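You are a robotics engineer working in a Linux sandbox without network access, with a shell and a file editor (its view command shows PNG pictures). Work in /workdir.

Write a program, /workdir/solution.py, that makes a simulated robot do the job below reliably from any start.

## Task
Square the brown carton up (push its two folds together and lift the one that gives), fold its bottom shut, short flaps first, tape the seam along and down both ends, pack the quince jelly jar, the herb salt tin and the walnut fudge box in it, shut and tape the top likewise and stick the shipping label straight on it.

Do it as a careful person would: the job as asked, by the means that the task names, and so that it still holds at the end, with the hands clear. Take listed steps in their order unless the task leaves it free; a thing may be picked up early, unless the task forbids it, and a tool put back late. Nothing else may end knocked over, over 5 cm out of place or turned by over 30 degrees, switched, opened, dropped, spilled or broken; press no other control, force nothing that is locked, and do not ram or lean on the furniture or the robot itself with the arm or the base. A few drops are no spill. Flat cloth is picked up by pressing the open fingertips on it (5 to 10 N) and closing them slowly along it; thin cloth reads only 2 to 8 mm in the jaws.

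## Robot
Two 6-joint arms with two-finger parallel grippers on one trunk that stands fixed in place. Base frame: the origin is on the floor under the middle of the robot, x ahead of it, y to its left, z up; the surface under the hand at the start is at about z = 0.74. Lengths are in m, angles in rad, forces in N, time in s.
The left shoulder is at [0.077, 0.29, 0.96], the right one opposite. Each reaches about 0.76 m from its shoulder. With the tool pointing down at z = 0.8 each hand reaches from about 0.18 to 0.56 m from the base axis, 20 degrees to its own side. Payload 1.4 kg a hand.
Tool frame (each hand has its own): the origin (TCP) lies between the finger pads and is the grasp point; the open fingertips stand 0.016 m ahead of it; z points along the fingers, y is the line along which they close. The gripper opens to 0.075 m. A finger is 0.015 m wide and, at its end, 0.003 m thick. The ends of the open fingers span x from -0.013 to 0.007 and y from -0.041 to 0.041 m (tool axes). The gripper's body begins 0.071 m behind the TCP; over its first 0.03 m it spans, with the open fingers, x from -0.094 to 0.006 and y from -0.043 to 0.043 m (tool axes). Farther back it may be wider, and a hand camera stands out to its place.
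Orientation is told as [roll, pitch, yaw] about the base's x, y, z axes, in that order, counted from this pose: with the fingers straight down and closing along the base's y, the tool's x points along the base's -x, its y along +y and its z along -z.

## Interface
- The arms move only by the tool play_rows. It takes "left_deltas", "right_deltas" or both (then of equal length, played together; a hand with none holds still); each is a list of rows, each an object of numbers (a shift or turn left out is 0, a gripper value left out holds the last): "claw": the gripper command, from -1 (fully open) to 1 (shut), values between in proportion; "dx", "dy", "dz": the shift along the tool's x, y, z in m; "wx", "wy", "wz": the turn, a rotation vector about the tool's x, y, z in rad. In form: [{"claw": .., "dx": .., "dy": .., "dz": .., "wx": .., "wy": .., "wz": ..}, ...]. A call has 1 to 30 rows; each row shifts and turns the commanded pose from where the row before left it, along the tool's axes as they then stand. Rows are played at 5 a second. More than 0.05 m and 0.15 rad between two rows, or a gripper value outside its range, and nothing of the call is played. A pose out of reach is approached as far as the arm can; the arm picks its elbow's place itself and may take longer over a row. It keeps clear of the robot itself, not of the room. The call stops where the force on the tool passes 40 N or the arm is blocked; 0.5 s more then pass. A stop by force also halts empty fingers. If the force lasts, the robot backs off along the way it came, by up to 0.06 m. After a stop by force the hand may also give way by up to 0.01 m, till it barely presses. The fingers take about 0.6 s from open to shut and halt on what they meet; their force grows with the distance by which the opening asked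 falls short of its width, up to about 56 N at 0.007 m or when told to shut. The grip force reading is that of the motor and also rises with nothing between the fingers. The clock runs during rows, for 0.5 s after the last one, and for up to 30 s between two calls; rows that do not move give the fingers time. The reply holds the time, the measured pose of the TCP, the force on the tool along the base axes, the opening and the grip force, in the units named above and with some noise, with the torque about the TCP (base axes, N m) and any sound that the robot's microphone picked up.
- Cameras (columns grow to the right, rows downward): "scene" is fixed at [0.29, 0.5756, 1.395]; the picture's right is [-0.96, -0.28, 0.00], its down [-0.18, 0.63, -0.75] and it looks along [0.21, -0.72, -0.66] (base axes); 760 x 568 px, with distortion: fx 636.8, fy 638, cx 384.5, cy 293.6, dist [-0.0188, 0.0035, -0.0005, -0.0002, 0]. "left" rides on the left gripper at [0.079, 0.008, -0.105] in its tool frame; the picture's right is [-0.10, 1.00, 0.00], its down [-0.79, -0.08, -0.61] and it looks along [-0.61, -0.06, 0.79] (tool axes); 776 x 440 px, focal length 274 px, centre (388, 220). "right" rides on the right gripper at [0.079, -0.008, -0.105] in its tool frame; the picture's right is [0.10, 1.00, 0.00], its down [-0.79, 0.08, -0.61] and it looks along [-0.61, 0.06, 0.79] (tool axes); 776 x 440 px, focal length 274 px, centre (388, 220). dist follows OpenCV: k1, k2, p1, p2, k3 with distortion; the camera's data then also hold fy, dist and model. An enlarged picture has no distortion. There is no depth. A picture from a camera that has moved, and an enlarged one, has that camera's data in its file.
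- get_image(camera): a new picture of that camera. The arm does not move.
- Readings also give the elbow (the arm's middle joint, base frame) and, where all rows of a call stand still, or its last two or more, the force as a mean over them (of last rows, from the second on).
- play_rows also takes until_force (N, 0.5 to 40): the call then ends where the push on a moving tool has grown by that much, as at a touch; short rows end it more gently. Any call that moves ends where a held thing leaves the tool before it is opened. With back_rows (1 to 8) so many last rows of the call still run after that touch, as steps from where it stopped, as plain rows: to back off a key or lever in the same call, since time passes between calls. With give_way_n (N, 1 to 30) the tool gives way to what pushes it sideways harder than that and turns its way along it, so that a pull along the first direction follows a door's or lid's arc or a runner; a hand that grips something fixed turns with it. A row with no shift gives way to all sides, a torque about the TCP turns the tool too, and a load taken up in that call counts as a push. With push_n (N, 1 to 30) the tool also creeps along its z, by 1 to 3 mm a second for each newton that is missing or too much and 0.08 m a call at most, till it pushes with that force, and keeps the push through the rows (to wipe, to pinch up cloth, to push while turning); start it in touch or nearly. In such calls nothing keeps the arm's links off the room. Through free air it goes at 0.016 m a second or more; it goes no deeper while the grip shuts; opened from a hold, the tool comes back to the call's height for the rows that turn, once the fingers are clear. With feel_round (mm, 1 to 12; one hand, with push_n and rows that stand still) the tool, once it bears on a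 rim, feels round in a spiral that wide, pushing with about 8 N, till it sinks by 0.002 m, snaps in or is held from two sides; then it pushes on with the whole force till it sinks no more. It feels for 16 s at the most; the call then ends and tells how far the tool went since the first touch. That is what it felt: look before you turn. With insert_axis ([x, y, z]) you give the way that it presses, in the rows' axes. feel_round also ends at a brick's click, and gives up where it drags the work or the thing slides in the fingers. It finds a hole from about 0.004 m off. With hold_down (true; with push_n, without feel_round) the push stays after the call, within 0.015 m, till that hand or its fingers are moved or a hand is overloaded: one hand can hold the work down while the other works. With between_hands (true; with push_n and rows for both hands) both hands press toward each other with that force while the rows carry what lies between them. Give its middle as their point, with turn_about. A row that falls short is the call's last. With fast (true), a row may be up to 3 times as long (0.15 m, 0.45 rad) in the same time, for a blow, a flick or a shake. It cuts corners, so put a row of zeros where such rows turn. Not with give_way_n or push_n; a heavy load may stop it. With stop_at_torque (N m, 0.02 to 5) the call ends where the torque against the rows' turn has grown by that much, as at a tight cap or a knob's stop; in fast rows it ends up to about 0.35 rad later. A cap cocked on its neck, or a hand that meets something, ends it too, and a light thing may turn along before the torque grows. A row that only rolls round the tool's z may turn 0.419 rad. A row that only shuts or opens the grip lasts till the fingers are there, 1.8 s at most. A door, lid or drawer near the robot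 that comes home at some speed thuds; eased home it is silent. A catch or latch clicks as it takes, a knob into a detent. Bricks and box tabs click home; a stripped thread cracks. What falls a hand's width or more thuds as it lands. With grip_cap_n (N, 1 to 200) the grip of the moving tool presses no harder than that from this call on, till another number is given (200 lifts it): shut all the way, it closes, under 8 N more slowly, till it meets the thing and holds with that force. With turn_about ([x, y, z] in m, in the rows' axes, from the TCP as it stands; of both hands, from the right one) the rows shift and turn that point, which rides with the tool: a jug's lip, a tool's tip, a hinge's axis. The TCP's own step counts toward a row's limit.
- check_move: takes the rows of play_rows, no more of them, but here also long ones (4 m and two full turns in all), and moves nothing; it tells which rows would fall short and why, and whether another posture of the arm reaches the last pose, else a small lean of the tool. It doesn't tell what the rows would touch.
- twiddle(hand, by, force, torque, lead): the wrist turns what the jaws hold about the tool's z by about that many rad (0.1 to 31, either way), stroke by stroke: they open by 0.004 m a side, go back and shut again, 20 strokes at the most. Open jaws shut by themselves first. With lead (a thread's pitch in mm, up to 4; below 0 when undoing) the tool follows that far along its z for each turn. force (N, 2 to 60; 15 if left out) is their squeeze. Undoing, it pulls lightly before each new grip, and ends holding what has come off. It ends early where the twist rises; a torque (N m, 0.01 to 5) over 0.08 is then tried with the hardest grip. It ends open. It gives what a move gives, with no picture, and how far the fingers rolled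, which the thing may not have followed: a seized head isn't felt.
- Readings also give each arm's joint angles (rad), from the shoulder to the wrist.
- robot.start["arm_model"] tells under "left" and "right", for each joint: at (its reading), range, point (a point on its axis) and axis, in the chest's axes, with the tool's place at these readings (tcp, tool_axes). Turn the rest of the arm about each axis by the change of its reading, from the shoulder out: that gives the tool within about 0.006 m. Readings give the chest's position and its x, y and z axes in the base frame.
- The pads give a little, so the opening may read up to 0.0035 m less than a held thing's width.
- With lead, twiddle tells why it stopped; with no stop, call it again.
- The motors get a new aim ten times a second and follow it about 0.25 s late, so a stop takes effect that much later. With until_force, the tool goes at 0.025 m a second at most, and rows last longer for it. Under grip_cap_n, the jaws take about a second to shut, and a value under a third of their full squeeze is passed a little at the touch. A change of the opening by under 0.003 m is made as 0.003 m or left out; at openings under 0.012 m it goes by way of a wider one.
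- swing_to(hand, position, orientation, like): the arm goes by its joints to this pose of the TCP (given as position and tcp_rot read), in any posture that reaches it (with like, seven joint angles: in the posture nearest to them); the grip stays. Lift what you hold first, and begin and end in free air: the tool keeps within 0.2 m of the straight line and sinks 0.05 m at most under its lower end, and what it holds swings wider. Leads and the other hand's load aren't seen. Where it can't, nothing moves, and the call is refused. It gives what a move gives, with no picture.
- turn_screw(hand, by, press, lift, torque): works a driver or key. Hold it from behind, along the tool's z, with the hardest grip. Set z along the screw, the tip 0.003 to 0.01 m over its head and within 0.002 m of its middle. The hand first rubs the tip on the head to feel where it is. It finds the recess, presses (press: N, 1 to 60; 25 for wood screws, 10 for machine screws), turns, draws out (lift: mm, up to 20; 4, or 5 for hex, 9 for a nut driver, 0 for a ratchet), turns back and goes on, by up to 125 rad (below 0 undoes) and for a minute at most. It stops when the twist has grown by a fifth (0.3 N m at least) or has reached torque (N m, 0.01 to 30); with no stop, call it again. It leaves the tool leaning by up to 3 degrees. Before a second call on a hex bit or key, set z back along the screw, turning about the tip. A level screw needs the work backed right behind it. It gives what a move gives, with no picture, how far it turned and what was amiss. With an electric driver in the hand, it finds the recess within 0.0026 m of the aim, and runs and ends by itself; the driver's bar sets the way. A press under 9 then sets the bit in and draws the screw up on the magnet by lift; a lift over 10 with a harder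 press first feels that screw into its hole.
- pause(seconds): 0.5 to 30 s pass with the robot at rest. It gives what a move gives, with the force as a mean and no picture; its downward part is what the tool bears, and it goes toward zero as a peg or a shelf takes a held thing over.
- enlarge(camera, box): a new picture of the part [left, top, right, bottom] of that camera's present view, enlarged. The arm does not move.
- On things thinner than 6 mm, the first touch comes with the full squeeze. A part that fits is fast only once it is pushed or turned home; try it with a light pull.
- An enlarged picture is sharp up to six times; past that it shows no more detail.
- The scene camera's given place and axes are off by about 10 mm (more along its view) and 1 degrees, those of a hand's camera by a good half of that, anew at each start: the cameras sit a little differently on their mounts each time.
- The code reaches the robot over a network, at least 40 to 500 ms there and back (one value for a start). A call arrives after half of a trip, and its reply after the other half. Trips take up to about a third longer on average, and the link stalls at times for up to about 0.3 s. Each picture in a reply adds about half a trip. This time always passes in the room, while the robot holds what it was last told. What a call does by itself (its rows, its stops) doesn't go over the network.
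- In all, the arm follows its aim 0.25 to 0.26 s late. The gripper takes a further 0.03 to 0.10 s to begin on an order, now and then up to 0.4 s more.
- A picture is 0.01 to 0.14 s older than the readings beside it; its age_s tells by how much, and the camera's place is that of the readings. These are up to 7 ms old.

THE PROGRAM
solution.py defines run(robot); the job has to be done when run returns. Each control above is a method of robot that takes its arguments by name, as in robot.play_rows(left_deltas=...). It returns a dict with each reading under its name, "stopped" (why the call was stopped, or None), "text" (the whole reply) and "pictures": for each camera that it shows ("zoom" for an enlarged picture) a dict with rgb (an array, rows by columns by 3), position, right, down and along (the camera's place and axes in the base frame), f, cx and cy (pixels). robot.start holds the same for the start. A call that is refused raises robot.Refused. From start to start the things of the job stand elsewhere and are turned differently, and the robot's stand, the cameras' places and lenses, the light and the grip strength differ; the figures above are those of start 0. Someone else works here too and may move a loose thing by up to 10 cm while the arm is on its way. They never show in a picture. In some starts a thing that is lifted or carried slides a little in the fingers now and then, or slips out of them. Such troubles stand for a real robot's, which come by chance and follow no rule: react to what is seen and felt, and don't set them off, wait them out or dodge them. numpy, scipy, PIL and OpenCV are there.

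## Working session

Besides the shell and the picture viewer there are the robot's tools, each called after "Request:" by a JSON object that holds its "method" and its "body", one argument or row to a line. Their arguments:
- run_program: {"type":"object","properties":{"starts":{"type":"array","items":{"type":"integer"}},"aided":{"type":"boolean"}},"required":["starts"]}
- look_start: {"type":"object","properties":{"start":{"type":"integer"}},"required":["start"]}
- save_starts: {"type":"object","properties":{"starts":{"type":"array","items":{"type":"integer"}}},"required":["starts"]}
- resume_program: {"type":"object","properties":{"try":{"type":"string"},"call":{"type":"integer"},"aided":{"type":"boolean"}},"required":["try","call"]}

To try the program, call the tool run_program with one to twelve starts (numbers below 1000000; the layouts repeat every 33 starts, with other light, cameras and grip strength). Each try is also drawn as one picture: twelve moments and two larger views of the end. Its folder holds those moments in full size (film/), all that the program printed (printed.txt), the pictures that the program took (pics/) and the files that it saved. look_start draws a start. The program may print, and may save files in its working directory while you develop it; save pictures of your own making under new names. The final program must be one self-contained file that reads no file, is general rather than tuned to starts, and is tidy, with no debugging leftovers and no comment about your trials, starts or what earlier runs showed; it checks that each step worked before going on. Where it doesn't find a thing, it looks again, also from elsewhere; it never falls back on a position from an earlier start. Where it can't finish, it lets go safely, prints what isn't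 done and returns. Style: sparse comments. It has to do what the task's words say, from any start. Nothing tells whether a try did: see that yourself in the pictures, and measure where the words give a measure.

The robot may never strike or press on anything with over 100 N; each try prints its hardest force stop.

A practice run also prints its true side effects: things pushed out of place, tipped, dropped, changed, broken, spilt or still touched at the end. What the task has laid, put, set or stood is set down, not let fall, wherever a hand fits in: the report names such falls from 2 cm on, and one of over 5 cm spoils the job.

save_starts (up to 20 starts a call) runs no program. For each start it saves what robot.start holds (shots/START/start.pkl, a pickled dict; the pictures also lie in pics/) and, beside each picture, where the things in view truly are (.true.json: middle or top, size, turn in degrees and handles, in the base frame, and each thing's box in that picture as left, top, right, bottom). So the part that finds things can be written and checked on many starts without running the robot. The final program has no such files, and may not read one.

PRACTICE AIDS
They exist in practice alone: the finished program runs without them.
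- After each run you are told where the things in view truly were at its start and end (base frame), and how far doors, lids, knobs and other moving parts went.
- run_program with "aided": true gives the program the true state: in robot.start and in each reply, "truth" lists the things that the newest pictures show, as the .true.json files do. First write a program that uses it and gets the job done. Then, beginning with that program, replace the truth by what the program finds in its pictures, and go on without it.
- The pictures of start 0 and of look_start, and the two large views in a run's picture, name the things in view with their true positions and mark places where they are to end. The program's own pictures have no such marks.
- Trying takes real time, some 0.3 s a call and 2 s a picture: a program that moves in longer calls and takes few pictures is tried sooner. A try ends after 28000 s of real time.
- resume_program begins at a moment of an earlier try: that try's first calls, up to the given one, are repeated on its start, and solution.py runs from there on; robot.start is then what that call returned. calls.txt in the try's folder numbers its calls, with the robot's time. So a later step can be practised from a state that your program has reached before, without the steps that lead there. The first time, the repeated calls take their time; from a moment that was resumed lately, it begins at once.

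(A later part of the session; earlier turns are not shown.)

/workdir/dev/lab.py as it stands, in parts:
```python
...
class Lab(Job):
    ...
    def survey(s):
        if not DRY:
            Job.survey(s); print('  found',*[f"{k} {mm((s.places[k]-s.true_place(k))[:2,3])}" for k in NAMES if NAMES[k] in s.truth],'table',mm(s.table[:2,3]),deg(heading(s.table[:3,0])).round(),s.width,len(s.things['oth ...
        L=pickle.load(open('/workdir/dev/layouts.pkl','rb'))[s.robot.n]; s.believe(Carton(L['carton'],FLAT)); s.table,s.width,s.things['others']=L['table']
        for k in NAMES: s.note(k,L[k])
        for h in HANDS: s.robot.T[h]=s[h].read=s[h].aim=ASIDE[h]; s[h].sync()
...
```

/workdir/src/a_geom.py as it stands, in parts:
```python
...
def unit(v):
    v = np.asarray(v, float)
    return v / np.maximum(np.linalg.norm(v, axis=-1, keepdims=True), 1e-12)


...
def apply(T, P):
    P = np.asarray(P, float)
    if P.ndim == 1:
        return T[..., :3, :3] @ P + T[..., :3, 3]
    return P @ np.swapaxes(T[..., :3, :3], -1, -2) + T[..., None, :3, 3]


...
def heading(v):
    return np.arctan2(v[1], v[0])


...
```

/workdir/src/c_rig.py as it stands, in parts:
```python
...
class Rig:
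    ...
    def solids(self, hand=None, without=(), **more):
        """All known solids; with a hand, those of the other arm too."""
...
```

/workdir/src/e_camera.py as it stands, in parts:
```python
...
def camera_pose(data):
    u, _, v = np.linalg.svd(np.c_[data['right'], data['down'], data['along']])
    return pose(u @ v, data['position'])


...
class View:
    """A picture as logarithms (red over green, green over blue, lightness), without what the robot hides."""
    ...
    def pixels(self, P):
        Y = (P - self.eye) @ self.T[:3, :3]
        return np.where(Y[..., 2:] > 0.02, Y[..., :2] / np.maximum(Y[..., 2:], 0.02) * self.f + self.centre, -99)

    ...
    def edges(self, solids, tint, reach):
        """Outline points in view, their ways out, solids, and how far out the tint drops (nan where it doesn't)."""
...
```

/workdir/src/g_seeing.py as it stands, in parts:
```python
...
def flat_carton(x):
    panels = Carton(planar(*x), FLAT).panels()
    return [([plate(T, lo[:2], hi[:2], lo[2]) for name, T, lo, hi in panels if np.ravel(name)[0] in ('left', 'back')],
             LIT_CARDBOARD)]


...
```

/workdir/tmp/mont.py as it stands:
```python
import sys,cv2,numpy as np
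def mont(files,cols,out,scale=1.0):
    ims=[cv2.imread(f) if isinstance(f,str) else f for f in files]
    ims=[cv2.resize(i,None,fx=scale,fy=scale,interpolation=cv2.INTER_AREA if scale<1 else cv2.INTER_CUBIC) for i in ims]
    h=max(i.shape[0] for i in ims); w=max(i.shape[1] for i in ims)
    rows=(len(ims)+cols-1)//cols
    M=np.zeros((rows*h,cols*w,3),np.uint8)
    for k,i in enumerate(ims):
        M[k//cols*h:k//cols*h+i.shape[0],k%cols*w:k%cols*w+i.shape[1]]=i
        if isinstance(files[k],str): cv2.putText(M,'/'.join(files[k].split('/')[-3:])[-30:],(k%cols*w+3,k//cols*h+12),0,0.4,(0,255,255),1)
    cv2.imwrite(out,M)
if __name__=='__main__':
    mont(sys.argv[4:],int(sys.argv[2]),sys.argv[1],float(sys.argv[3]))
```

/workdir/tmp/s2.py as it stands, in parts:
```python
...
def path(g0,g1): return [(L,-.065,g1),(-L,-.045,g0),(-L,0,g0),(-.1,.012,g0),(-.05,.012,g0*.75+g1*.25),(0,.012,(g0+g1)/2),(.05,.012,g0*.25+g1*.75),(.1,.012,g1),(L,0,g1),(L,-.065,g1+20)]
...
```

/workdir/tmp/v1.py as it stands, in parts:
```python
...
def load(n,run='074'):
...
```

```bash
cd /workdir && cut -c1-230 runs/075_start3/printed.txt | grep -v "^  low" | head -120; cat tmp/v2.py
```

```text
  cal 0.43 0.27 [ 1.   2.1 -1.4 -0.6  1.7  0.6] [-0.7  0.7  0.6 -1.7 -1.5 -5.4] trunk [  0  -6   3  -8 -19   0] flat [ 447 -177] -90.0
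  found box [1 0] jar [ 1 -1] tin [1 0] gun [1 1] label [ 1 -2] table [ 256 -880] 0.0 1.26 2
MARK s0 call 44
[46 118s] pick_up gun at [ 468 -551] moved [ 4 -1] err [ 4.6 -0.4] 0.7 tilt 0 1
[57 134s] put_down gun at [ 357 -662] moved [-3 -2] err [4.7 2.3] 0.9 tilt 0 1
[59 141s] pick_up jar at [449  -1] moved [-1  0] err [-0.3 -0.9] -0.0 tilt 0 1
[71 165s] put_down jar at [531 167] moved [1 7] err [1.5 0.1] -0.0 tilt 0 1
MARK s1 call 71
[75 173s] open_up [ 447 -250  746] yaw=-90 up=0.00 wall=2.0  | err=[-1.6  0.1 -0.2] rot=[-0.1  0.   0.4] wall+0.0  slr:0.75/1.4 
[85 187s] (pin -0.0000 0.0034) [ 451 -252  746] yaw=-91 up=-0.00 wall=2.0  l:[  20 -126    3] e=[-3 -1  0] r:[258 -85  40] e=[  3 -11   0]
[90 197s] (opened) [ 454 -251  746] yaw=-91 up=0.00 wall=2.0  l:[  21 -126    4] e=[-1  1  1] r:[ 74 -92 127] e=[ -5 -12  -2]
[99 215s] open_up [ 454 -252  746] yaw=-90 up=0.00 wall=2.0  | err=[ 1.6  0.1 -0.2] rot=[-0.1  0.  -0.1] wall+0.0  sr:0.58/1.9 srr:0.79/1.2 
[106 228s] open_up [ 454 -252  746] yaw=-91 up=-0.00 wall=2.0  | err=[-1.1  2.  -0.2] rot=[-0.1 -0.   0.8] wall+0.0  slr:0.55/1.5 slrr:0.60/1.2 
[116 241s] (pin -0.0003 0.0003) [ 458 -251  746] yaw=-92 up=0.00 wall=2.0  l:[  20 -130    0] e=[-6 -5 -3] r:[262 -79  38] e=[  3 -10  -2]
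[124 251s] (pin -0.0003 0.0031) [ 460 -252  746] yaw=-92 up=-0.00 wall=2.0  l:[  24 -129    3] e=[-1 -1  0] r:[262 -82  38] e=[  4 -11  -2]
[129 260s] (opened) [ 461 -252  746] yaw=-92 up=0.00 wall=2.0  l:[  25 -128    3] e=[1 0 0] r:[ 75 -92 128] e=[ -5 -12  -1]
[138 278s] open_up [ 462 -253  746] yaw=-92 up=0.00 wall=2.0  | err=[ 1.2  0.2 -0.2] rot=[-0.1  0.   0.2] wall+0.0  sr:0.55/1.2 srr:0.77/1.2 
[145 291s] open_up [ 462 -253  746] yaw=-92 up=0.00 wall=2.0  | err=[ 1.1  1.  -0.2] rot=[-0.1  0.   0.3] wall+0.0  slr:0.55/1.5 slrr:0.63/1.2 
[155 305s] (pin -0.0000 0.0033) [ 467 -255  746] yaw=-93 up=0.00 wall=2.0  l:[  20 -126    3] e=[-2 -3  0] r:[261 -77  40] e=[ 5 -5  0]
[160 314s] (opened) [ 475 -161  815] yaw=-91 up=0.00 wall=102.8 rb=5 l:[  21 -126    4] e=[-2  1  1] r:[ 81 -92 126] e=[ -1 -10  -3]
[170 333s] open_up [ 497 -217  795] yaw=-107 up=-0.00 wall=45.1  | err=[-0.7  1.4 -0. ] rot=[ 0.  -0.1  0.1] wall+0.1  slr:0.29/4.5 slrr:0.66/1.7 
MARK half call 170
[176 353s] (stood) [ 443 -164  878] yaw=137 up=-0.98 wall=48.1 bb=-6 l:[ 382 -308    5] e=[ 4  1 -2] r:[-17  60  52] e=[ 2  0 13]
[189 379s] stand_up [ 464 -126  866] yaw=136 up=-1.00 wall=48.8  | err=[ 0.4 -0.1  0.2] rot=[-0.   0.   0.4] wall-0.0  sr:0.12/16.7 srr:0.41/3.6 srrl:0.46/2.7 srrlr:0.46/2.4 
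MARK stood call 189
[195 391s] (sheared) [ 440 -185  870] yaw=138 up=-1.00 wall=135.0 bb=-18 fb=-13 l:[ 84 -60  29] e=[ -2  -8 -11] r:[-51  60  26] e=[13  6 -9]
[210 417s] square_up [ 438 -181  866] yaw=134 up=-1.00 wall=85.2 bb=-7 fb=-5 | err=[0.4 0.2 0.2] rot=[ 0.  -0.  -0.7] wall+0.4  slr:0.43/2.8 slrr:0.44/2.6 slrrl:0.45/2.7 slrrlr:0.47/2.4 
MARK s2 call 210
[221 439s] (bent) [ 438 -182  866] yaw=134 up=-1.00 wall=87.4 bb=-6 fb=-5 lb=132 rb=134 l:[ 64   0 -42] e=[-6  1  5] r:[-60   6 -39] e=[10  6  8]
[235 468s] fold_short_flaps [ 440 -182  866] yaw=134 up=-1.00 wall=87.3 bb=-6 fb=-5 lb=78 rb=79 | err=[1.  1.2 0.1] rot=[-0.   0.  -0.4] wall+0.7  slr:0.40/3.5 slrr:0.37/2.9 slrrl:0.42/2.2 slrrlr:0.44/2.0 
MARK short140 call 235
[245 484s] (held) [ 437 -182  867] yaw=134 up=-1.00 wall=87.1 bb=-7 fb=-4 lb=119 rb=115 l:[ 74 -79  57] e=[-2  2  4] r:[  0  45 -36] e=[ 3 14 -6]
[247 488s] (rolled) [ 439 -181  866] yaw=134 up=-1.00 wall=87.1 bb=-7 fb=80 lb=119 rb=115 l:[ 75 -14   7] e=[-2  6 -1] r:[  1  45 -37] e=[ 2 11 -7]
[264 525s] let_spring [ 440 -164  866] yaw=139 up=-1.00 wall=87.8 bb=-7 fb=44 lb=88 rb=84 | err=[ 2.5 -2.9  0.2] rot=[-0.  0. -1.] wall-2.7  slr:0.44/2.5 slrr:0.50/2.2 slrrl:0.49/2.1 slrrlr:0.44/2.0 
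[273 545s] (rolled) [ 439 -161  869] yaw=137 up=-1.00 wall=89.4 bb=80 fb=40 lb=89 rb=89 l:[77 13  8] e=[-1 -9  1] r:[-45 151  97] e=[ 0  1 -2]
[288 573s] let_spring [ 433 -164  866] yaw=136 up=-1.00 wall=88.4 bb=45 fb=40 lb=88 rb=88 | err=[3.4 0.4 0.2] rot=[ 0.  -0.  -0.1] wall-0.2  slr:0.54/2.4 slrr:0.50/2.0 slrrl:0.57/1.7 slrrlr:0.62/1.5 
MARK s3 call 288
[302 602s] hold_shut [ 433 -164  866] yaw=136 up=-1.00 wall=88.6 bb=90 fb=90 lb=90 rb=90 | err=[2.8 0.9 0.1] rot=[0.  0.  0.1] wall+0.3 lt-6 slr:0.34/2.8 slrr:0.44/2.6 slrr:0.44/2.6 slrrr:0.52/2.0 
[303 602s] (shut) [ 433 -164  866] yaw=136 up=-1.00 wall=88.6 bb=90 fb=90 lb=90 rb=90 l:[42 -2  3] e=[5 0 3] r:[-46 147  99] e=[ 2  4 -4]
[305 608s] pick_up gun at [ 352 -665] moved [-5 -3] err [ 0.2 -0.9] 0.5 tilt 0 1
[315 626s] (ready) [ 433 -164  866] yaw=136 up=-1.00 wall=88.5 bb=90 fb=90 lb=90 rb=90 l:[44 -3 -3] e=[ 6  0 -3] r:[-150   -3  -63] e=[ 2  0 -3]
  TEXT 316 heard: rip
  TEXT 317 heard: rip, rip
  TEXT 318 heard: rip
[319 641s] (half) [ 433 -164  866] yaw=136 up=-1.00 wall=88.5 bb=90 fb=90 lb=90 rb=90 l:[44 -3 -3] e=[ 6  0 -3] r:[-57  -1  13] e=[5 2 1]
  TEXT 325 heard: rip, rip, rip
  TEXT 326 heard: rip, rip
[327 666s] (down) [ 433 -164  866] yaw=136 up=-1.00 wall=88.5 bb=90 fb=90 lb=90 rb=90 l:[ 63 -64   1] e=[ 4 -1  1] r:[121   9 -70] e=[ 1 12 -8]
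  TEXT 328 heard: snap
[329 671s] (cut) [ 440 -165  866] yaw=139 up=-1.00 wall=88.5 bb=90 fb=90 lb=90 rb=90 l:[ 63 -64   1] e=[ 1 -2  1] r:[155  -2 -68] e=[ 5  5 -6]
[339 694s] put_down gun at [ 358 -665] moved [ 1 -3] err [0.1 1. ] 0.7 tilt 0 1
MARK s4 call 339
[346 706s] (turn 10) [ 432 -161  883] yaw=133 up=-0.99 wall=88.5 bb=90 fb=90 lb=90 rb=90 l:[112  -9 -79] e=[  9  -8 -13] r:[-110    6  -73] e=[ 3  4 -9]
[348 709s] (turn 36) [ 416 -176  864] yaw=118 up=-0.96 wall=91.5  l:[112  -4 -39] e=[  7  -8 -10] r:[-112  -14  -31] e=[-1  3 -6]
[350 712s] (turn 65) [ 425 -175  846] yaw=106 up=-0.92 wall=91.5  l:[110   3 -39] e=[  6   0 -11] r:[-113  -14  -31] e=[-1  8 -1]
[352 714s] (turn 90) [ 411 -176  795] yaw=104 up=-1.00 wall=91.5  l:[111   1 -39] e=[10 -1 -8] r:[-113  -14  -34] e=[ 2 13 -3]
[367 749s] turn_over [ 412 -178  795] yaw=104 up=-1.00 wall=91.5  | err=[ 2.9 -1.1 -0.2] rot=[-0.  -0.   0.9] wall-0.8  slr:0.48/2.0 slrr:0.47/2.0 slrrl:0.49/1.8 slrrlr:0.54/1.5 
MARK upright call 367
[389 790s] shift_carton [ 462 -189  795] yaw=136 up=-1.00 wall=91.5  | err=[ 1.2  0.3 -0.2] rot=[-0.   0.  -0.1] wall-0.9  slr:0.42/2.2 slrr:0.45/2.0 slrrl:0.51/1.9 slrrlr:0.51/1.5 
MARK s5 call 389
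[391 795s] pick_up box at [320  82] moved [-1 -1] err [-0.4 -1. ] -0.3 tilt 0 1
[402 813s] put_down box at [309 -11] moved [-1  9] err [-1.3 -0.1] 0.2 tilt 0 1
[405 823s] pick_up box at [309 -12] moved [ 1 -1] err [-0.5 -1.2] 0.4 tilt 0 1
[415 840s] stow [ 462 -189  795] yaw=136 up=-1.00 wall=91.5  | err=[ 3.3 -1.2 -0.3] rot=[ 0.  -0.  -3.9] wall-0.8  sl:0.65/3.1 sl:0.65/3.1 sll:0.40/2.7 sll:0.40/2.7 BAD
[425 862s] pick_up jar at [532 168] moved [0 1] err [1.8 1.4] -0.0 tilt 0 1
[436 882s] put_down jar at [310 -11] moved [0 9] err [-0.3 -0.4] -0.0 tilt 0 1
[439 888s] pick_up jar at [310 -11] moved [1 0] err [0.4 0.1] -0.0 tilt 0 1
[449 904s] stow [ 462 -189  795] yaw=136 up=-1.00 wall=91.5  | err=[ 6.5 -5.1  0. ] rot=[ 0.   0.  -1.3] wall+0.5 bb+6 sl:0.52/2.2 sl:0.52/2.2 sll:0.49/2.1 sll:0.49/2.1 BAD
[469 942s] pick_up tin at [451 118] moved [ 0 18] err [2.4 0.2] -0.0 tilt 0 5
[480 964s] put_down tin at [312  -8] moved [ 2 12] err [-1.1 -0.6] 0.0 tilt 0 1
[483 973s] pick_up tin at [313  -9] moved [ 1 -1] err [ 0.3 -1.3] 0.0 tilt 0 1
[493 988s] stow [ 462 -189  795] yaw=136 up=-1.00 wall=91.5  | err=[ 5.9 -5.4  0. ] rot=[-0.   0.  -1.6] wall+0.6  sl:0.53/2.3 sl:0.53/2.3 sll:0.46/2.1 sll:0.46/2.1 BAD
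MARK s6 call 501
[512 1029s] (bent) [ 462 -189  795] yaw=136 up=-1.00 wall=91.5 lb=138 rb=123 l:[ 60   1 -32] e=[0 1 4] r:[-63   9 -45] e=[7 9 1]
[526 1056s] fold_short_flaps [ 462 -189  795] yaw=136 up=-1.00 wall=91.5 lb=82 rb=72 | err=[1.6 0.1 0. ] rot=[ 0.  -0.  -0.5] wall+0.2  slr:0.42/2.8 slrr:0.43/2.1 slrrl:0.49/1.6 slrrlr:0.51/1.5 
MARK short124 call 526
[536 1072s] (held) [ 462 -188  795] yaw=136 up=-1.00 wall=91.5 lb=99 rb=100 l:[ 75 -74  48] e=[ 4  1 -6] r:[  0  38 -12] e=[ 1  3 18]
[538 1077s] (rolled) [ 462 -188  795] yaw=136 up=-1.00 wall=91.5 fb=81 lb=99 rb=100 l:[ 76 -22   4] e=[ 5 -1 -4] r:[ -1  34 -11] e=[ 0  0 19]
[555 1106s] let_spring [ 462 -189  795] yaw=135 up=-1.00 wall=91.5 fb=45 lb=85 rb=88 | err=[ 1.3 -0.2  0. ] rot=[-0.  -0.  -0.1] wall+0.0  slr:0.34/2.7 slrr:0.45/2.2 slrrl:0.46/1.8 slrrlr:0.47/1.6 
     p=[ 345 -175  909] z=[ 0.69 -0.7  -0.17] q=[ 1.12  0.57  2.08 -0.89  1.9   0.06] m=0.64 table 30
     p=[ 373 -147  895] z=[ 0.62 -0.78 -0.13] q=[ 0.91  0.63  2.18 -1.11  1.58  0.71] m=0.42 carton ('front', 'bottom') 23
     p=[ 387 -133  864] z=[ 0.58 -0.82 -0.04] q=[ 0.8   0.9   2.16 -1.44  1.41  1.31] m=0.10 carton right 4
     p=[ 387 -132  859] z=[ 0.57 -0.82 -0.03] q=[ 0.79  0.96  2.15 -1.41  1.4   1.38] m=0.05 slab 30
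[564 1126s] (rolled) [ 465 -188  795] yaw=133 up=-1.00 wall=91.2 bb=80 fb=45 lb=89 rb=89 l:[83 25  3] e=[ 5  2 -4] r:[-13 152 172] e=[ 1  5 -2]
[579 1152s] let_spring [ 465 -187  795] yaw=134 up=-1.00 wall=91.2 bb=45 fb=45 lb=87 rb=87 | err=[ 1.5 -0.1  0. ] rot=[-0. -0. -0.] wall+0.1  slr:0.40/2.4 slrr:0.52/1.9 slrrl:0.51/1.7 slrrlr:0.50/1.5 
MARK s7 call 579
[593 1178s] hold_shut [ 465 -187  795] yaw=134 up=-1.00 wall=91.2 bb=90 fb=90 lb=90 rb=90 | err=[ 1.3 -0.4  0. ] rot=[-0.  -0.  -0.3] wall+0.3  slr:0.35/3.1 slrr:0.48/2.2 slrr:0.48/2.2 slrrr:0.53/1.8 
[594 1178s] (shut) [ 465 -187  795] yaw=134 up=-1.00 wall=91.2 bb=90 fb=90 lb=90 rb=90 l:[40 -1  2] e=[1 0 2] r:[-12 151 172] e=[ 1  2 -2]
[596 1184s] pick_up gun at [ 358 -667] moved [ 0 -2] err [-0.1 -1.2] 0.2 tilt 0 1
[606 1202s] (ready) [ 465 -187  795] yaw=134 up=-1.00 wall=91.2 bb=90 fb=90 lb=90 rb=90 l:[41 -2 -2] e=[ 2 -1 -2] r:[-150    0  -60] e=[1 0 0]
  TEXT 607 heard: rip, snap, rip
  TEXT 608 heard: rip, rip
  TEXT 609 heard: rip
[610 1218s] (half) [ 465 -187  795] yaw=134 up=-1.00 wall=91.2 bb=90 fb=90 lb=90 rb=90 l:[41 -2 -2] e=[ 2 -1 -2] r:[-59   1  13] e=[2 2 1]
  TEXT 616 heard: rip, rip, rip
  TEXT 617 heard: rip
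[618 1242s] (down) [ 465 -187  795] yaw=134 up=-1.00 wall=91.2 bb=90 fb=90 lb=90 rb=90 l:[ 63 -64   2] e=[ 5 -3  2] r:[118  15 -70] e=[-1 16 -8]
  TEXT 619 heard: snap, rip, snap
[620 1247s] (cut) [ 465 -187  795] yaw=134 up=-1.00 wall=91.2 bb=90 fb=90 lb=90 rb=90 l:[ 63 -64   2] e=[ 5 -3  2] r:[148   4 -66] e=[ 4  5 -4]
[630 1270s] put_down gun at [ 360 -670] moved [ 2 -5] err [0.9 0.6] 0.9 tilt 0 1
MARK s8 call 630
[641 1294s] stick_label [ 465 -187  795] yaw=134 up=-1.00 wall=91.2 bb=90 fb=90 lb=90 rb=90 | err=[ 0.2 -0.   0. ] rot=[-0.  -0.  -0.5] wall-0.2  sl:0.42/2.1 slr:0.48/2.0 slrl:0.57/1.8 slrlr:0.58/1.4 
[644 1301s] take_label label at [562  39] moved [-2  3] err [-0.2  0.7] -0.1 tilt 0 1
[651 1313s] (lifted) [ 465 -187  795] yaw=134 up=-1.00 wall=91.2 bb=90 fb=90 lb=90 rb=90 l:[ 129 -218    4] e=[ 2  2 -8] r:[-279  465  -28] e=[-2  6  6]
[655 1318s] (over) [ 465 -187  795] yaw=134 up=-1.00 wall=91.2 bb=90 fb=90 lb=90 rb=90 l:[ 27 -60  56] e=[-1 -5  2] r:[-280  466  -29] e=[-2  6  6]
MARK s9 call 680
[682 1368s] pick_up gun at [ 363 -669] moved [4 1] err [4.6 2.1] 0.5 tilt 0 1
[693 1384s] put_down gun at [ 463 -554] moved [-6 -3] err [ 4.1 -0.2] 1.0 tilt 0 1
MARK s10 call 694
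import sys; sys.path.insert(0,'/workdir/tmp')
from v1 import *
from mont import mont
def draw(v,solids,tint,reach=.004,im=None):
    im=np.ascontiguousarray(v.rgb[...,::-1]).copy() if im is None else im
    im[~v.free]=im[~v.free]//2+np.array([60,0,0],np.uint8)
    P,side,_,off=v.edges(list(solids.values()),tint,reach)
    for p,o in zip(v.pixels(P),off):
        cv2.circle(im,(int(p[0]*8),int(p[1]*8)),10,(0,0,255) if np.isnan(o) else (0,255,0) if abs(o)<.0012 else (0,255,255),-1,cv2.LINE_AA,3)
    return im,off
if __name__=='__main__':
    n=int(sys.argv[1]); g,V,A,T=load(n); W,x=pickle.load(open(f'/workdir/tmp/cal_{n}.pkl','rb')); ims=[]
    for v,w in zip(V,W):
        v.T=w.T; im,off=draw(v,flat_carton(x[36:]),TINTS['flat']); ims.append(im); print(v.camera,len(off),np.isfinite(off).sum(),(np.nanmedian(off)*1000).round(2),(np.nanmedian(abs(off))*1000).round(2))
    mont(ims[:20],4,'/workdir/tmp/m.png',.5)
```

```bash
cd /workdir && cat tmp/v1.py | head -20; cat tmp/mont.py; cat > tmp/t1.py <<'E'
import sys; sys.path.insert(0,'/workdir/tmp'); sys.path.insert(0,'/workdir/dev')
from lab import *
from mont import mont
def draw(v,solids,tint,reach=.004,im=None):
    im=np.ascontiguousarray(v.rgb[...,::-1]).copy() if im is None else im
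    im[~v.free]=im[~v.free]//2+np.array([60,0,0],np.uint8)
    P,side,_,off=v.edges(list(solids.values()),tint,reach)
    for p,o in zip(v.pixels(P),off):
        cv2.circle(im,(int(p[0]*8),int(p[1]*8)),14,(0,0,255) if np.isnan(o) else (0,255,0) if abs(o)<.0025 else (0,255,255),-1,cv2.LINE_AA,3)
    return im,off
if __name__=='__main__':
    ims=[]
    for a in sys.argv[2:]:
        views,guesses,radius,t=pickle.load(open(f'runs/{sys.argv[1]}/fit_{a}.pkl','rb'))
        for v in views[:4]:
            im,off=draw(v,t.solids(),CARDBOARD); ims.append(cv2.resize(im,(776,int(776*im.shape[0]/im.shape[1])))[:500]); print(a,v.camera,len(off),np.isfinite(off).sum(),(abs(off)<.0025).sum())
    mont(ims,2,'/workdir/tmp/m.png',.9)
E
python tmp/t1.py 075_start3 235
```

```text
import sys; sys.path.insert(0,'/workdir/dev')
from lab import *
import lab
class St:
    def __init__(s,n): s.start=pickle.load(open(f'/workdir/shots/{n%33}/start.pkl','rb'))
def load(n,run='074'):
    V,A,T,lens,scene=pickle.load(open(f'/workdir/runs/{run}_start{n}/survey.pkl','rb')); g=Rig(St(n))
    W=[]
    for v,q in zip(V,[*A,None]):
        for h in HANDS: g[h].read=fk(h,q) if h==v.camera else ASIDE[h]
        W.append(View(v.camera,dict(rgb=v.rgb,f=v.f,cx=v.centre[0]+.5,cy=v.centre[1]+.5),v.T,g.blockers(v.eye,.015 if q is None else .004)))
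    if run=='074':
        B=A.copy()
        for k,h in enumerate(np.repeat(HANDS,10)): g[h].lag=np.sign(A[k]-(A[k-1] if k%10 else ik(h,ASIDE[h])[0])); B[k]=A[k]-g[h].slack(A[k],0*EZ)
        A=B
    return g,W,A,T
def tcp_err(g,ref):
    for k,h,p in ((0,'left',[.36,-.15,.76]),(12,'right',[.445,-.42,.76]),(0,'left',[.42,-.1,.93]),(12,'right',[.45,-.2,.93])):
        q=ik(h,within_reach(h,pose(rz(-.5*(h=='left'))@ry(-.3)@DOWN,p)))[0]; yield mm(fk(h,q+g[h].offsets)[:3,3]-fk(h,q+ref[k:k+6])[:3,3])
if __name__=='__main__':
import sys,cv2,numpy as np
def mont(files,cols,out,scale=1.0):
    ims=[cv2.imread(f) if isinstance(f,str) else f for f in files]
    ims=[cv2.resize(i,None,fx=scale,fy=scale,interpolation=cv2.INTER_AREA if scale<1 else cv2.INTER_CUBIC) for i in ims]
    h=max(i.shape[0] for i in ims); w=max(i.shape[1] for i in ims)
    rows=(len(ims)+cols-1)//cols
    M=np.zeros((rows*h,cols*w,3),np.uint8)
    for k,i in enumerate(ims):
        M[k//cols*h:k//cols*h+i.shape[0],k%cols*w:k%cols*w+i.shape[1]]=i
        if isinstance(files[k],str): cv2.putText(M,'/'.join(files[k].split('/')[-3:])[-30:],(k%cols*w+3,k//cols*h+12),0,0.4,(0,255,255),1)
    cv2.imwrite(out,M)
if __name__=='__main__':
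    mont(sys.argv[4:],int(sys.argv[2]),sys.argv[1],float(sys.argv[3]))
235 scene 185 10 6
235 left 83 40 27
235 right 45 27 21
235 right 115 95 85
```

View /workdir/tmp/m.png

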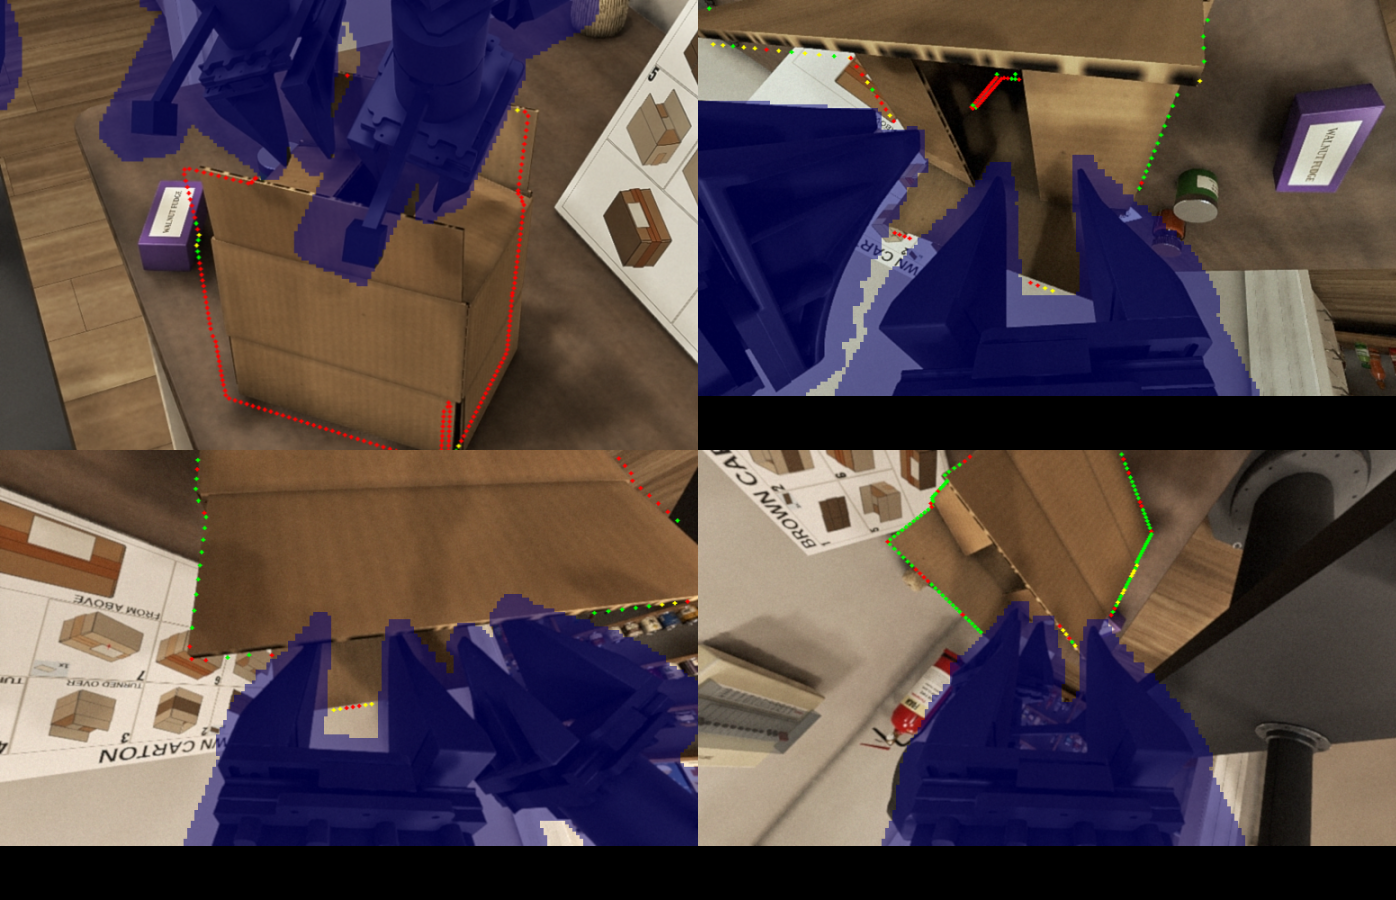

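```bash
cd /workdir && cat > tmp/t2.py <<'E'
from t1 import *
ims=[]
for a in ('075','099','170','189','367','641'):
    views,guesses,radius,t=pickle.load(open(f'runs/075_start3/fit_{a}.pkl','rb'))
    v=views[0]; im,off=draw(v,t.solids(),CARDBOARD); ims.append(im); print(a,v.f,v.centre,v.T[:3,3],v.T[:3,2],v.rgb.shape)
mont(ims,3,'/workdir/tmp/m.png',.7)
g=pickle.load(open('runs/075_start3/mark_s0.pkl','rb')); print(g['scene_fix'], {k:v for k,v in g['scene'].items() if k!='rgb'})
E
PYTHONPATH=tmp python tmp/t2.py; cat tmp/v6.py
```

```text
import sys; sys.path.insert(0,'/workdir/tmp')
from v1 import *
from mont import mont
def cal(n):
    g,V,A,T=load(n); W,x=pickle.load(open(f'/workdir/tmp/cal_{n}.pkl','rb'))
    for v,w in zip(V,W): v.T=w.T
    return g,V,T,x
NAMES={'box':'walnut fudge box','jar':'quince jelly jar','tin':'herb salt tin','gun':'red tape gun','label':'shipping label'}
def draw(v,solids):
    im=np.ascontiguousarray(v.rgb[...,::-1]).copy()
    for p in v.pixels(outline(solids,v.eye,.006)[0]): cv2.circle(im,(int(p[0]*8),int(p[1]*8)),6,(0,255,0),-1,cv2.LINE_AA,3)
    return im
if __name__=='__main__':
  ims=[]
  for n in (3,24,23,10):
    g,V,T,x=cal(n); c=T['brown carton']; M=planar(*x[36:])@inv(planar(*c['centre'][:2],rad(c['yaw']))); things={'carton':Carton(planar(*x[36:]),FLAT).solids()}
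    for name,full in NAMES.items():
        y=np.r_[apply(M,T[full]['centre'])[:2],heading(M[:3,0])+rad(T[full]['yaw']+90*(name=='label'))]; y0=y
        y,share,sg=fit(V,appearance(name),y,(.02,.02,.2),(.006,.004,.003)); out=[]
        for solids,tint in appearance(name)(y0):
            E=[(v,*v.edges(solids,tint,.006)) for v in V]
            for k,so in enumerate(solids):
                off=np.concatenate([o[w==k] for v,P,sd,w,o in E]); sd=np.vstack([sd[w==k] for v,P,sd,w,o in E])@so[0][:3,:3].T
                out.append([round(np.isfinite(off).mean(),2),*[float((np.nanmedian(off[sd@d>.7])*1000).round(1)) for d in (EX,-EX,EY,-EY,EZ,-EZ)]])
        if name in('gun','jar'): print(n,name,((y-y0)*[1000,1000,57]).round(1),share.round(2),np.array(out).tolist())
        if name=='gun': y0g=y0
        G=planar(*y); things[name]=gun_solids(G) if name=='gun' else stand_solids(raised(planar(*y[:2],wrap(y[2],np.pi)),.075)) if name=='label' else good_solids(name,G)
    t=time.time(); tb,wd,others=map_table(V,things,Carton(planar(*x[36:]),FLAT).middle()[:2]); hull=apply(tb,[[0,0,0],[0,wd,0],[.6,wd,0],[.6,0,0]]); print(time.time()-t,len(others),wd)
    S=.0025; X,Y=np.meshgrid(np.arange(.9,.1,-S),np.arange(.55,-1,-S),indexing='ij'); P=np.stack([X,Y,0*X+.74],-1)
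    cv2.imwrite(f'/workdir/tmp/g{n}.png',np.hstack([cv2.resize(cv2.getRectSubPix(draw(v,appearance('gun')(y0g)[0][0]),(260,260),tuple(map(float,v.pixels(np.r_[y0g[:2],.77]+rz(y0g[2])@[-.04,0,0])))),(400,400)) for v in sorted(V,key=lambda v:v.pixel_size(np.r_[y0g[:2],.77]))[1:5]]))
    st=np.array([np.where(np.isfinite(v.read(v.colour[...,0],P,0))[...,None],cv2.remap(np.ascontiguousarray(v.rgb[...,::-1]),*v.pixels(P).astype(np.float32).transpose(2,0,1),cv2.INTER_LINEAR),np.nan) for v in V],np.float32)
    im=np.clip(np.nan_to_num(np.nanmedian(st,0))*1.4,0,255).astype(np.uint8); px=lambda p:np.c_[(.55-p[:,1])/S,(.9-p[:,0])/S].astype(np.int32)
    cv2.polylines(im,[px(hull)],True,(0,255,0),1)
    for s in others.values(): cv2.polylines(im,[px(apply(inv(s[0]),np.c_[polygon(s),np.zeros(4)]))],True,(0,0,255),1)
    ims.append(im)
  mont(ims,4,'/workdir/tmp/m.png',.645); a=cv2.imread('/workdir/tmp/m.png'); b=cv2.imread('/workdir/tmp/g3.png'); w=min(a.shape[1],b.shape[1]); cv2.imwrite('/workdir/tmp/m.png',np.vstack([a[:,:w],b[:,:w]]))Traceback (most recent call last):
  File "/workdir/tmp/t2.py", line 1, in <module>
    from t1 import *
  File "/workdir/tmp/t1.py", line 2, in <module>
    from lab import *
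  File "/workdir/dev/lab.py", line 3, in <module>
    for _f in sorted(glob.glob('/workdir/src/[a-z]_*.py')): exec(compile(open(_f).read(), _f, 'exec'))
                                                            ~~~~^^^^^^^^^^^^^^^^^^^^^^^^^^^^^^^^^^^^^^
  File "/workdir/src/a_geom.py", line 2, in <module>
    import cv2
ModuleNotFoundError: No module named 'cv2'
```

View /workdir/tmp/m.png

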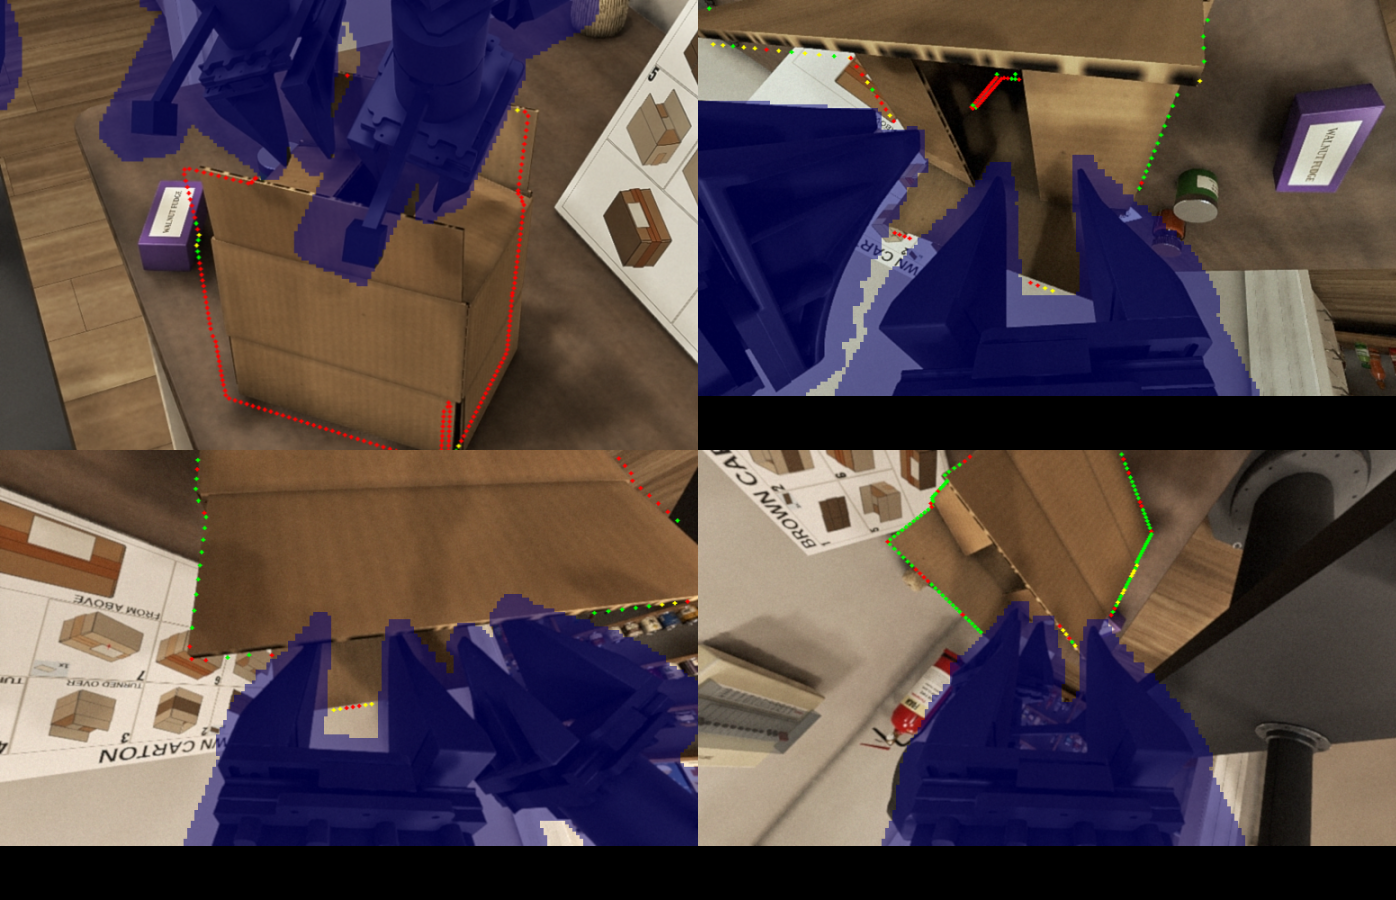

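```bash
cd /workdir && python tmp/t2.py
```

```text
075 1135.2 [297.8 109.6] [ 0.199 -0.769  1.416] [ 0.276  0.667 -0.692] (568, 760, 3)
099 1366.6 [285.6 182.1] [ 0.199 -0.769  1.416] [ 0.276  0.667 -0.692] (568, 760, 3)
170 1373.5 [254.8 190.7] [ 0.199 -0.769  1.416] [ 0.276  0.667 -0.692] (568, 760, 3)
189 1270.2 [377.5 361.1] [ 0.199 -0.769  1.416] [ 0.276  0.667 -0.692] (568, 760, 3)
367 921.3 [393.6 301.2] [ 0.199 -0.769  1.416] [ 0.276  0.667 -0.692] (568, 760, 3)
641 1677.9 [343.6 256.7] [ 0.199 -0.769  1.416] [ 0.276  0.667 -0.692] (568, 760, 3)
[[ 1.     0.004  0.016 -0.019]
 [-0.004  1.     0.007 -0.004]
 [-0.016 -0.007  1.    -0.008]
 [ 0.     0.     0.     1.   ]] {'position': array([ 0.199, -0.774,  1.422]), 'right': array([ 0.921, -0.389,  0.   ]), 'down': array([-0.266, -0.629, -0.731]), 'along': array([ 0.284,  0.673, -0.683]), 'f': 682.1, 'cx': 384.5, 'cy': 293.6, 'fy': 683.3, 'dist': array([-0.019,  0.004, -0.001, -0.   ,  0.   ]), 'model': 'radial', 'age_s': 0.016}
```

View /workdir/tmp/m.png

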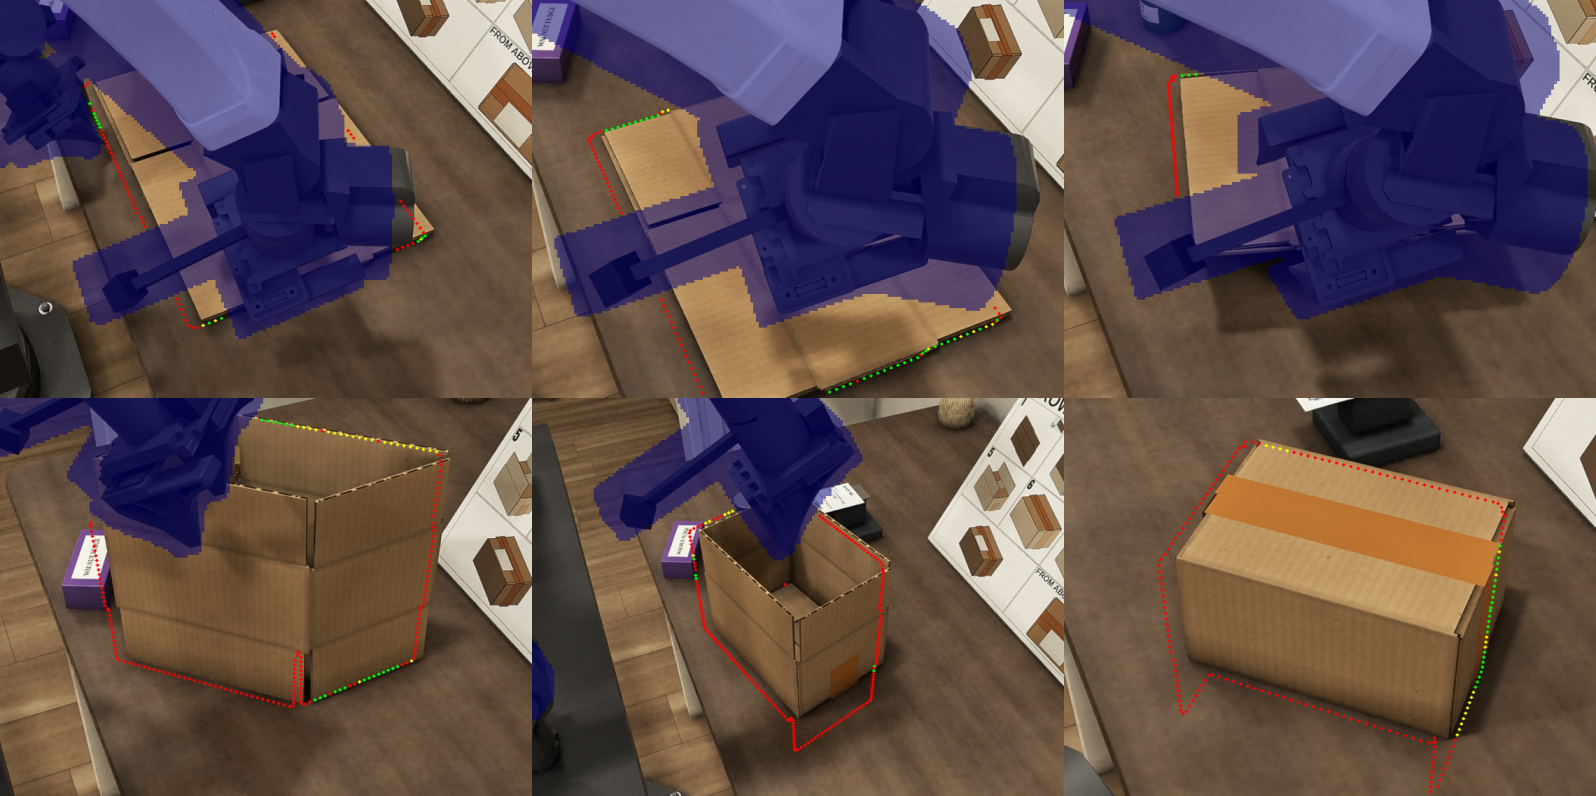

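```bash
cd /workdir && ls runs/075_start3/pics | head -30 | tr '\n' ' '; cat > tmp/t3.py <<'E'
from t1 import *
import json
fs=sorted(glob.glob('runs/075_start3/pics/*zoom*.json'))
print(len(fs)); 
def ld(f):
    d=json.load(open(f)); im=cv2.imread(f[:-5]+'.png'); return d,im
d0,i0=ld(fs[0]); print(d0)
sift=cv2.SIFT_create(); k0,e0=sift.detectAndCompute(i0,None)
for f in fs[1:12:2]:
    d,im=ld(f); k,e=sift.detectAndCompute(im,None); m=[a for a,b in cv2.BFMatcher().knnMatch(e,e0,2) if a.distance<.7*b.distance]
    u=np.array([(np.array(k[a.queryIdx].pt)+.25-[d['cx'],d['cy']])/d['f']-(np.array(k0[a.trainIdx].pt)+.25-[d0['cx'],d0['cy']])/d0['f'] for a in m])
    print(f[-14:],d['f'],d['cx'],d['cy'],len(m),np.median(u,0)*1000)
E
python tmp/t3.py
```

```text
000_left.json 000_left.png 000_right.json 000_right.png 000_scene.json 000_scene.png 004_left.json 004_left.png 006_left.json 006_left.png 009_left.json 009_left.png 011_left.json 011_left.png 014_left.json 014_left.png 016_left.json 016_left.png 019_left.json 019_left.png 021_left.json 021_left.png 024_left.json 024_left.png 026_left.json 026_left.png 030_right.json 030_right.png 033_right.json 033_right.png 24
{'position': [0.1991, -0.7743, 1.4222], 'right': [0.9212, -0.389, 0.0], 'down': [-0.2656, -0.629, -0.7306], 'along': [0.2842, 0.673, -0.6828], 'f': 676.2, 'cx': 384.3, 'cy': 293.4, 'age_s': 0.024}
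/092_zoom.json 1135.2 298.3 110.1 39 [0.119 0.48 ]
/123_zoom.json 1140.2 286.2 112.7 26 [-0.124  0.348]
/164_zoom.json 1153.1 274.0 113.3 23 [-0.067 34.611]
/206_zoom.json 1270.2 378.0 361.6 16 [-0.185 -0.616]
/254_zoom.json 1094.2 400.0 346.8 35 [ 0.033 -1.543]
/310_zoom.json 1332.6 402.4 326.3 22 [-0.181 -0.404]
```

```bash
cd /workdir && cat > tmp/t4.py <<'E'
from t1 import *
import json
g=pickle.load(open('runs/075_start3/mark_s0.pkl','rb'))
f=sorted(glob.glob('runs/075_start3/pics/*zoom*.json'))[0]; d=json.load(open(f)); d['rgb']=cv2.imread(f[:-5]+'.png')[...,::-1].copy()
ims=[]
for T in (camera_pose(d),g['scene_fix']@camera_pose(d)):
    v=View('scene',d,T,[]); im,off=draw(v,dict(enumerate(flat_carton([*g['carton'].frame[:2,3],heading(g['carton'].frame[:3,0])])[0][0])),LIT_CARDBOARD); ims.append(im)
mont(ims,2,'/workdir/tmp/m.png',1)
E
python tmp/t4.py
```

```text
(no output)
```

View /workdir/tmp/m.png

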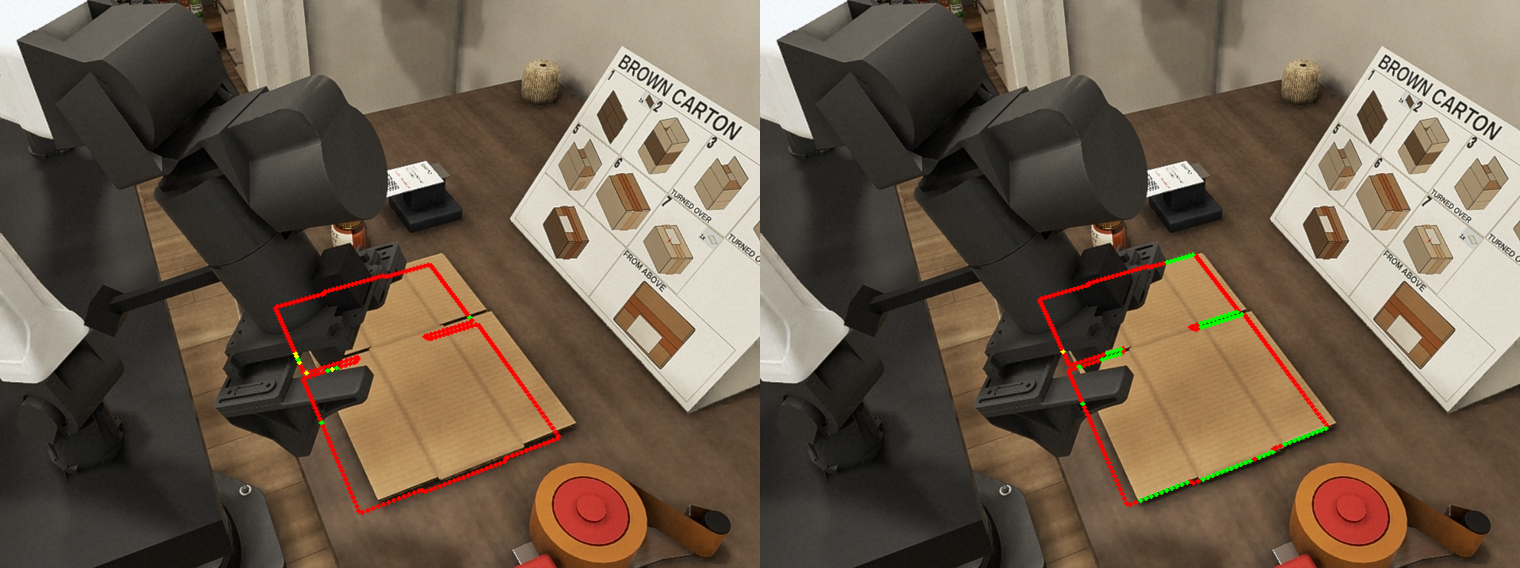

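```bash
cd /workdir && cat > tmp/t5.py <<'E'
from t1 import *
def wall(v,c,s,res=.0005):
    lid=c.lid(); u,w=np.meshgrid(np.arange(-.08,.08,res),np.arange(.012,-.115,-res)); P=apply(lid,np.stack([0*u+s*.1085,u,w],-1).reshape(-1,3))
    cos=unit(v.eye-P.mean(0))@lid[:3,0]*s
    if cos<.12: return None
    px=v.pixels(P).reshape(*u.shape,2).astype(np.float32); im=cv2.remap(np.ascontiguousarray(v.rgb[...,::-1]),px[...,0],px[...,1],cv2.INTER_LINEAR)
    im=np.clip(im*1.5,0,255).astype(np.uint8); cv2.putText(im,f'{v.camera} {"near" if s>0 else "far"} {cos:.2f}',(3,14),0,.5,(255,255,255)); return im
if __name__=='__main__':
  ims=[]
  for a in sys.argv[2:]:
    views,guesses,radius,t=pickle.load(open(f'runs/{sys.argv[1]}/fit_{a}.pkl','rb'))
    for v in views:
        for s in (-1,1):
            im=wall(v,t,s)
            if im is not None: cv2.putText(im,a,(260,14),0,.5,(255,255,255)); ims.append(im)
  mont(ims,5,'/workdir/tmp/m.png',1)
E
python tmp/t5.py 075_start3 367 389 641
```

```text
(no output)
```

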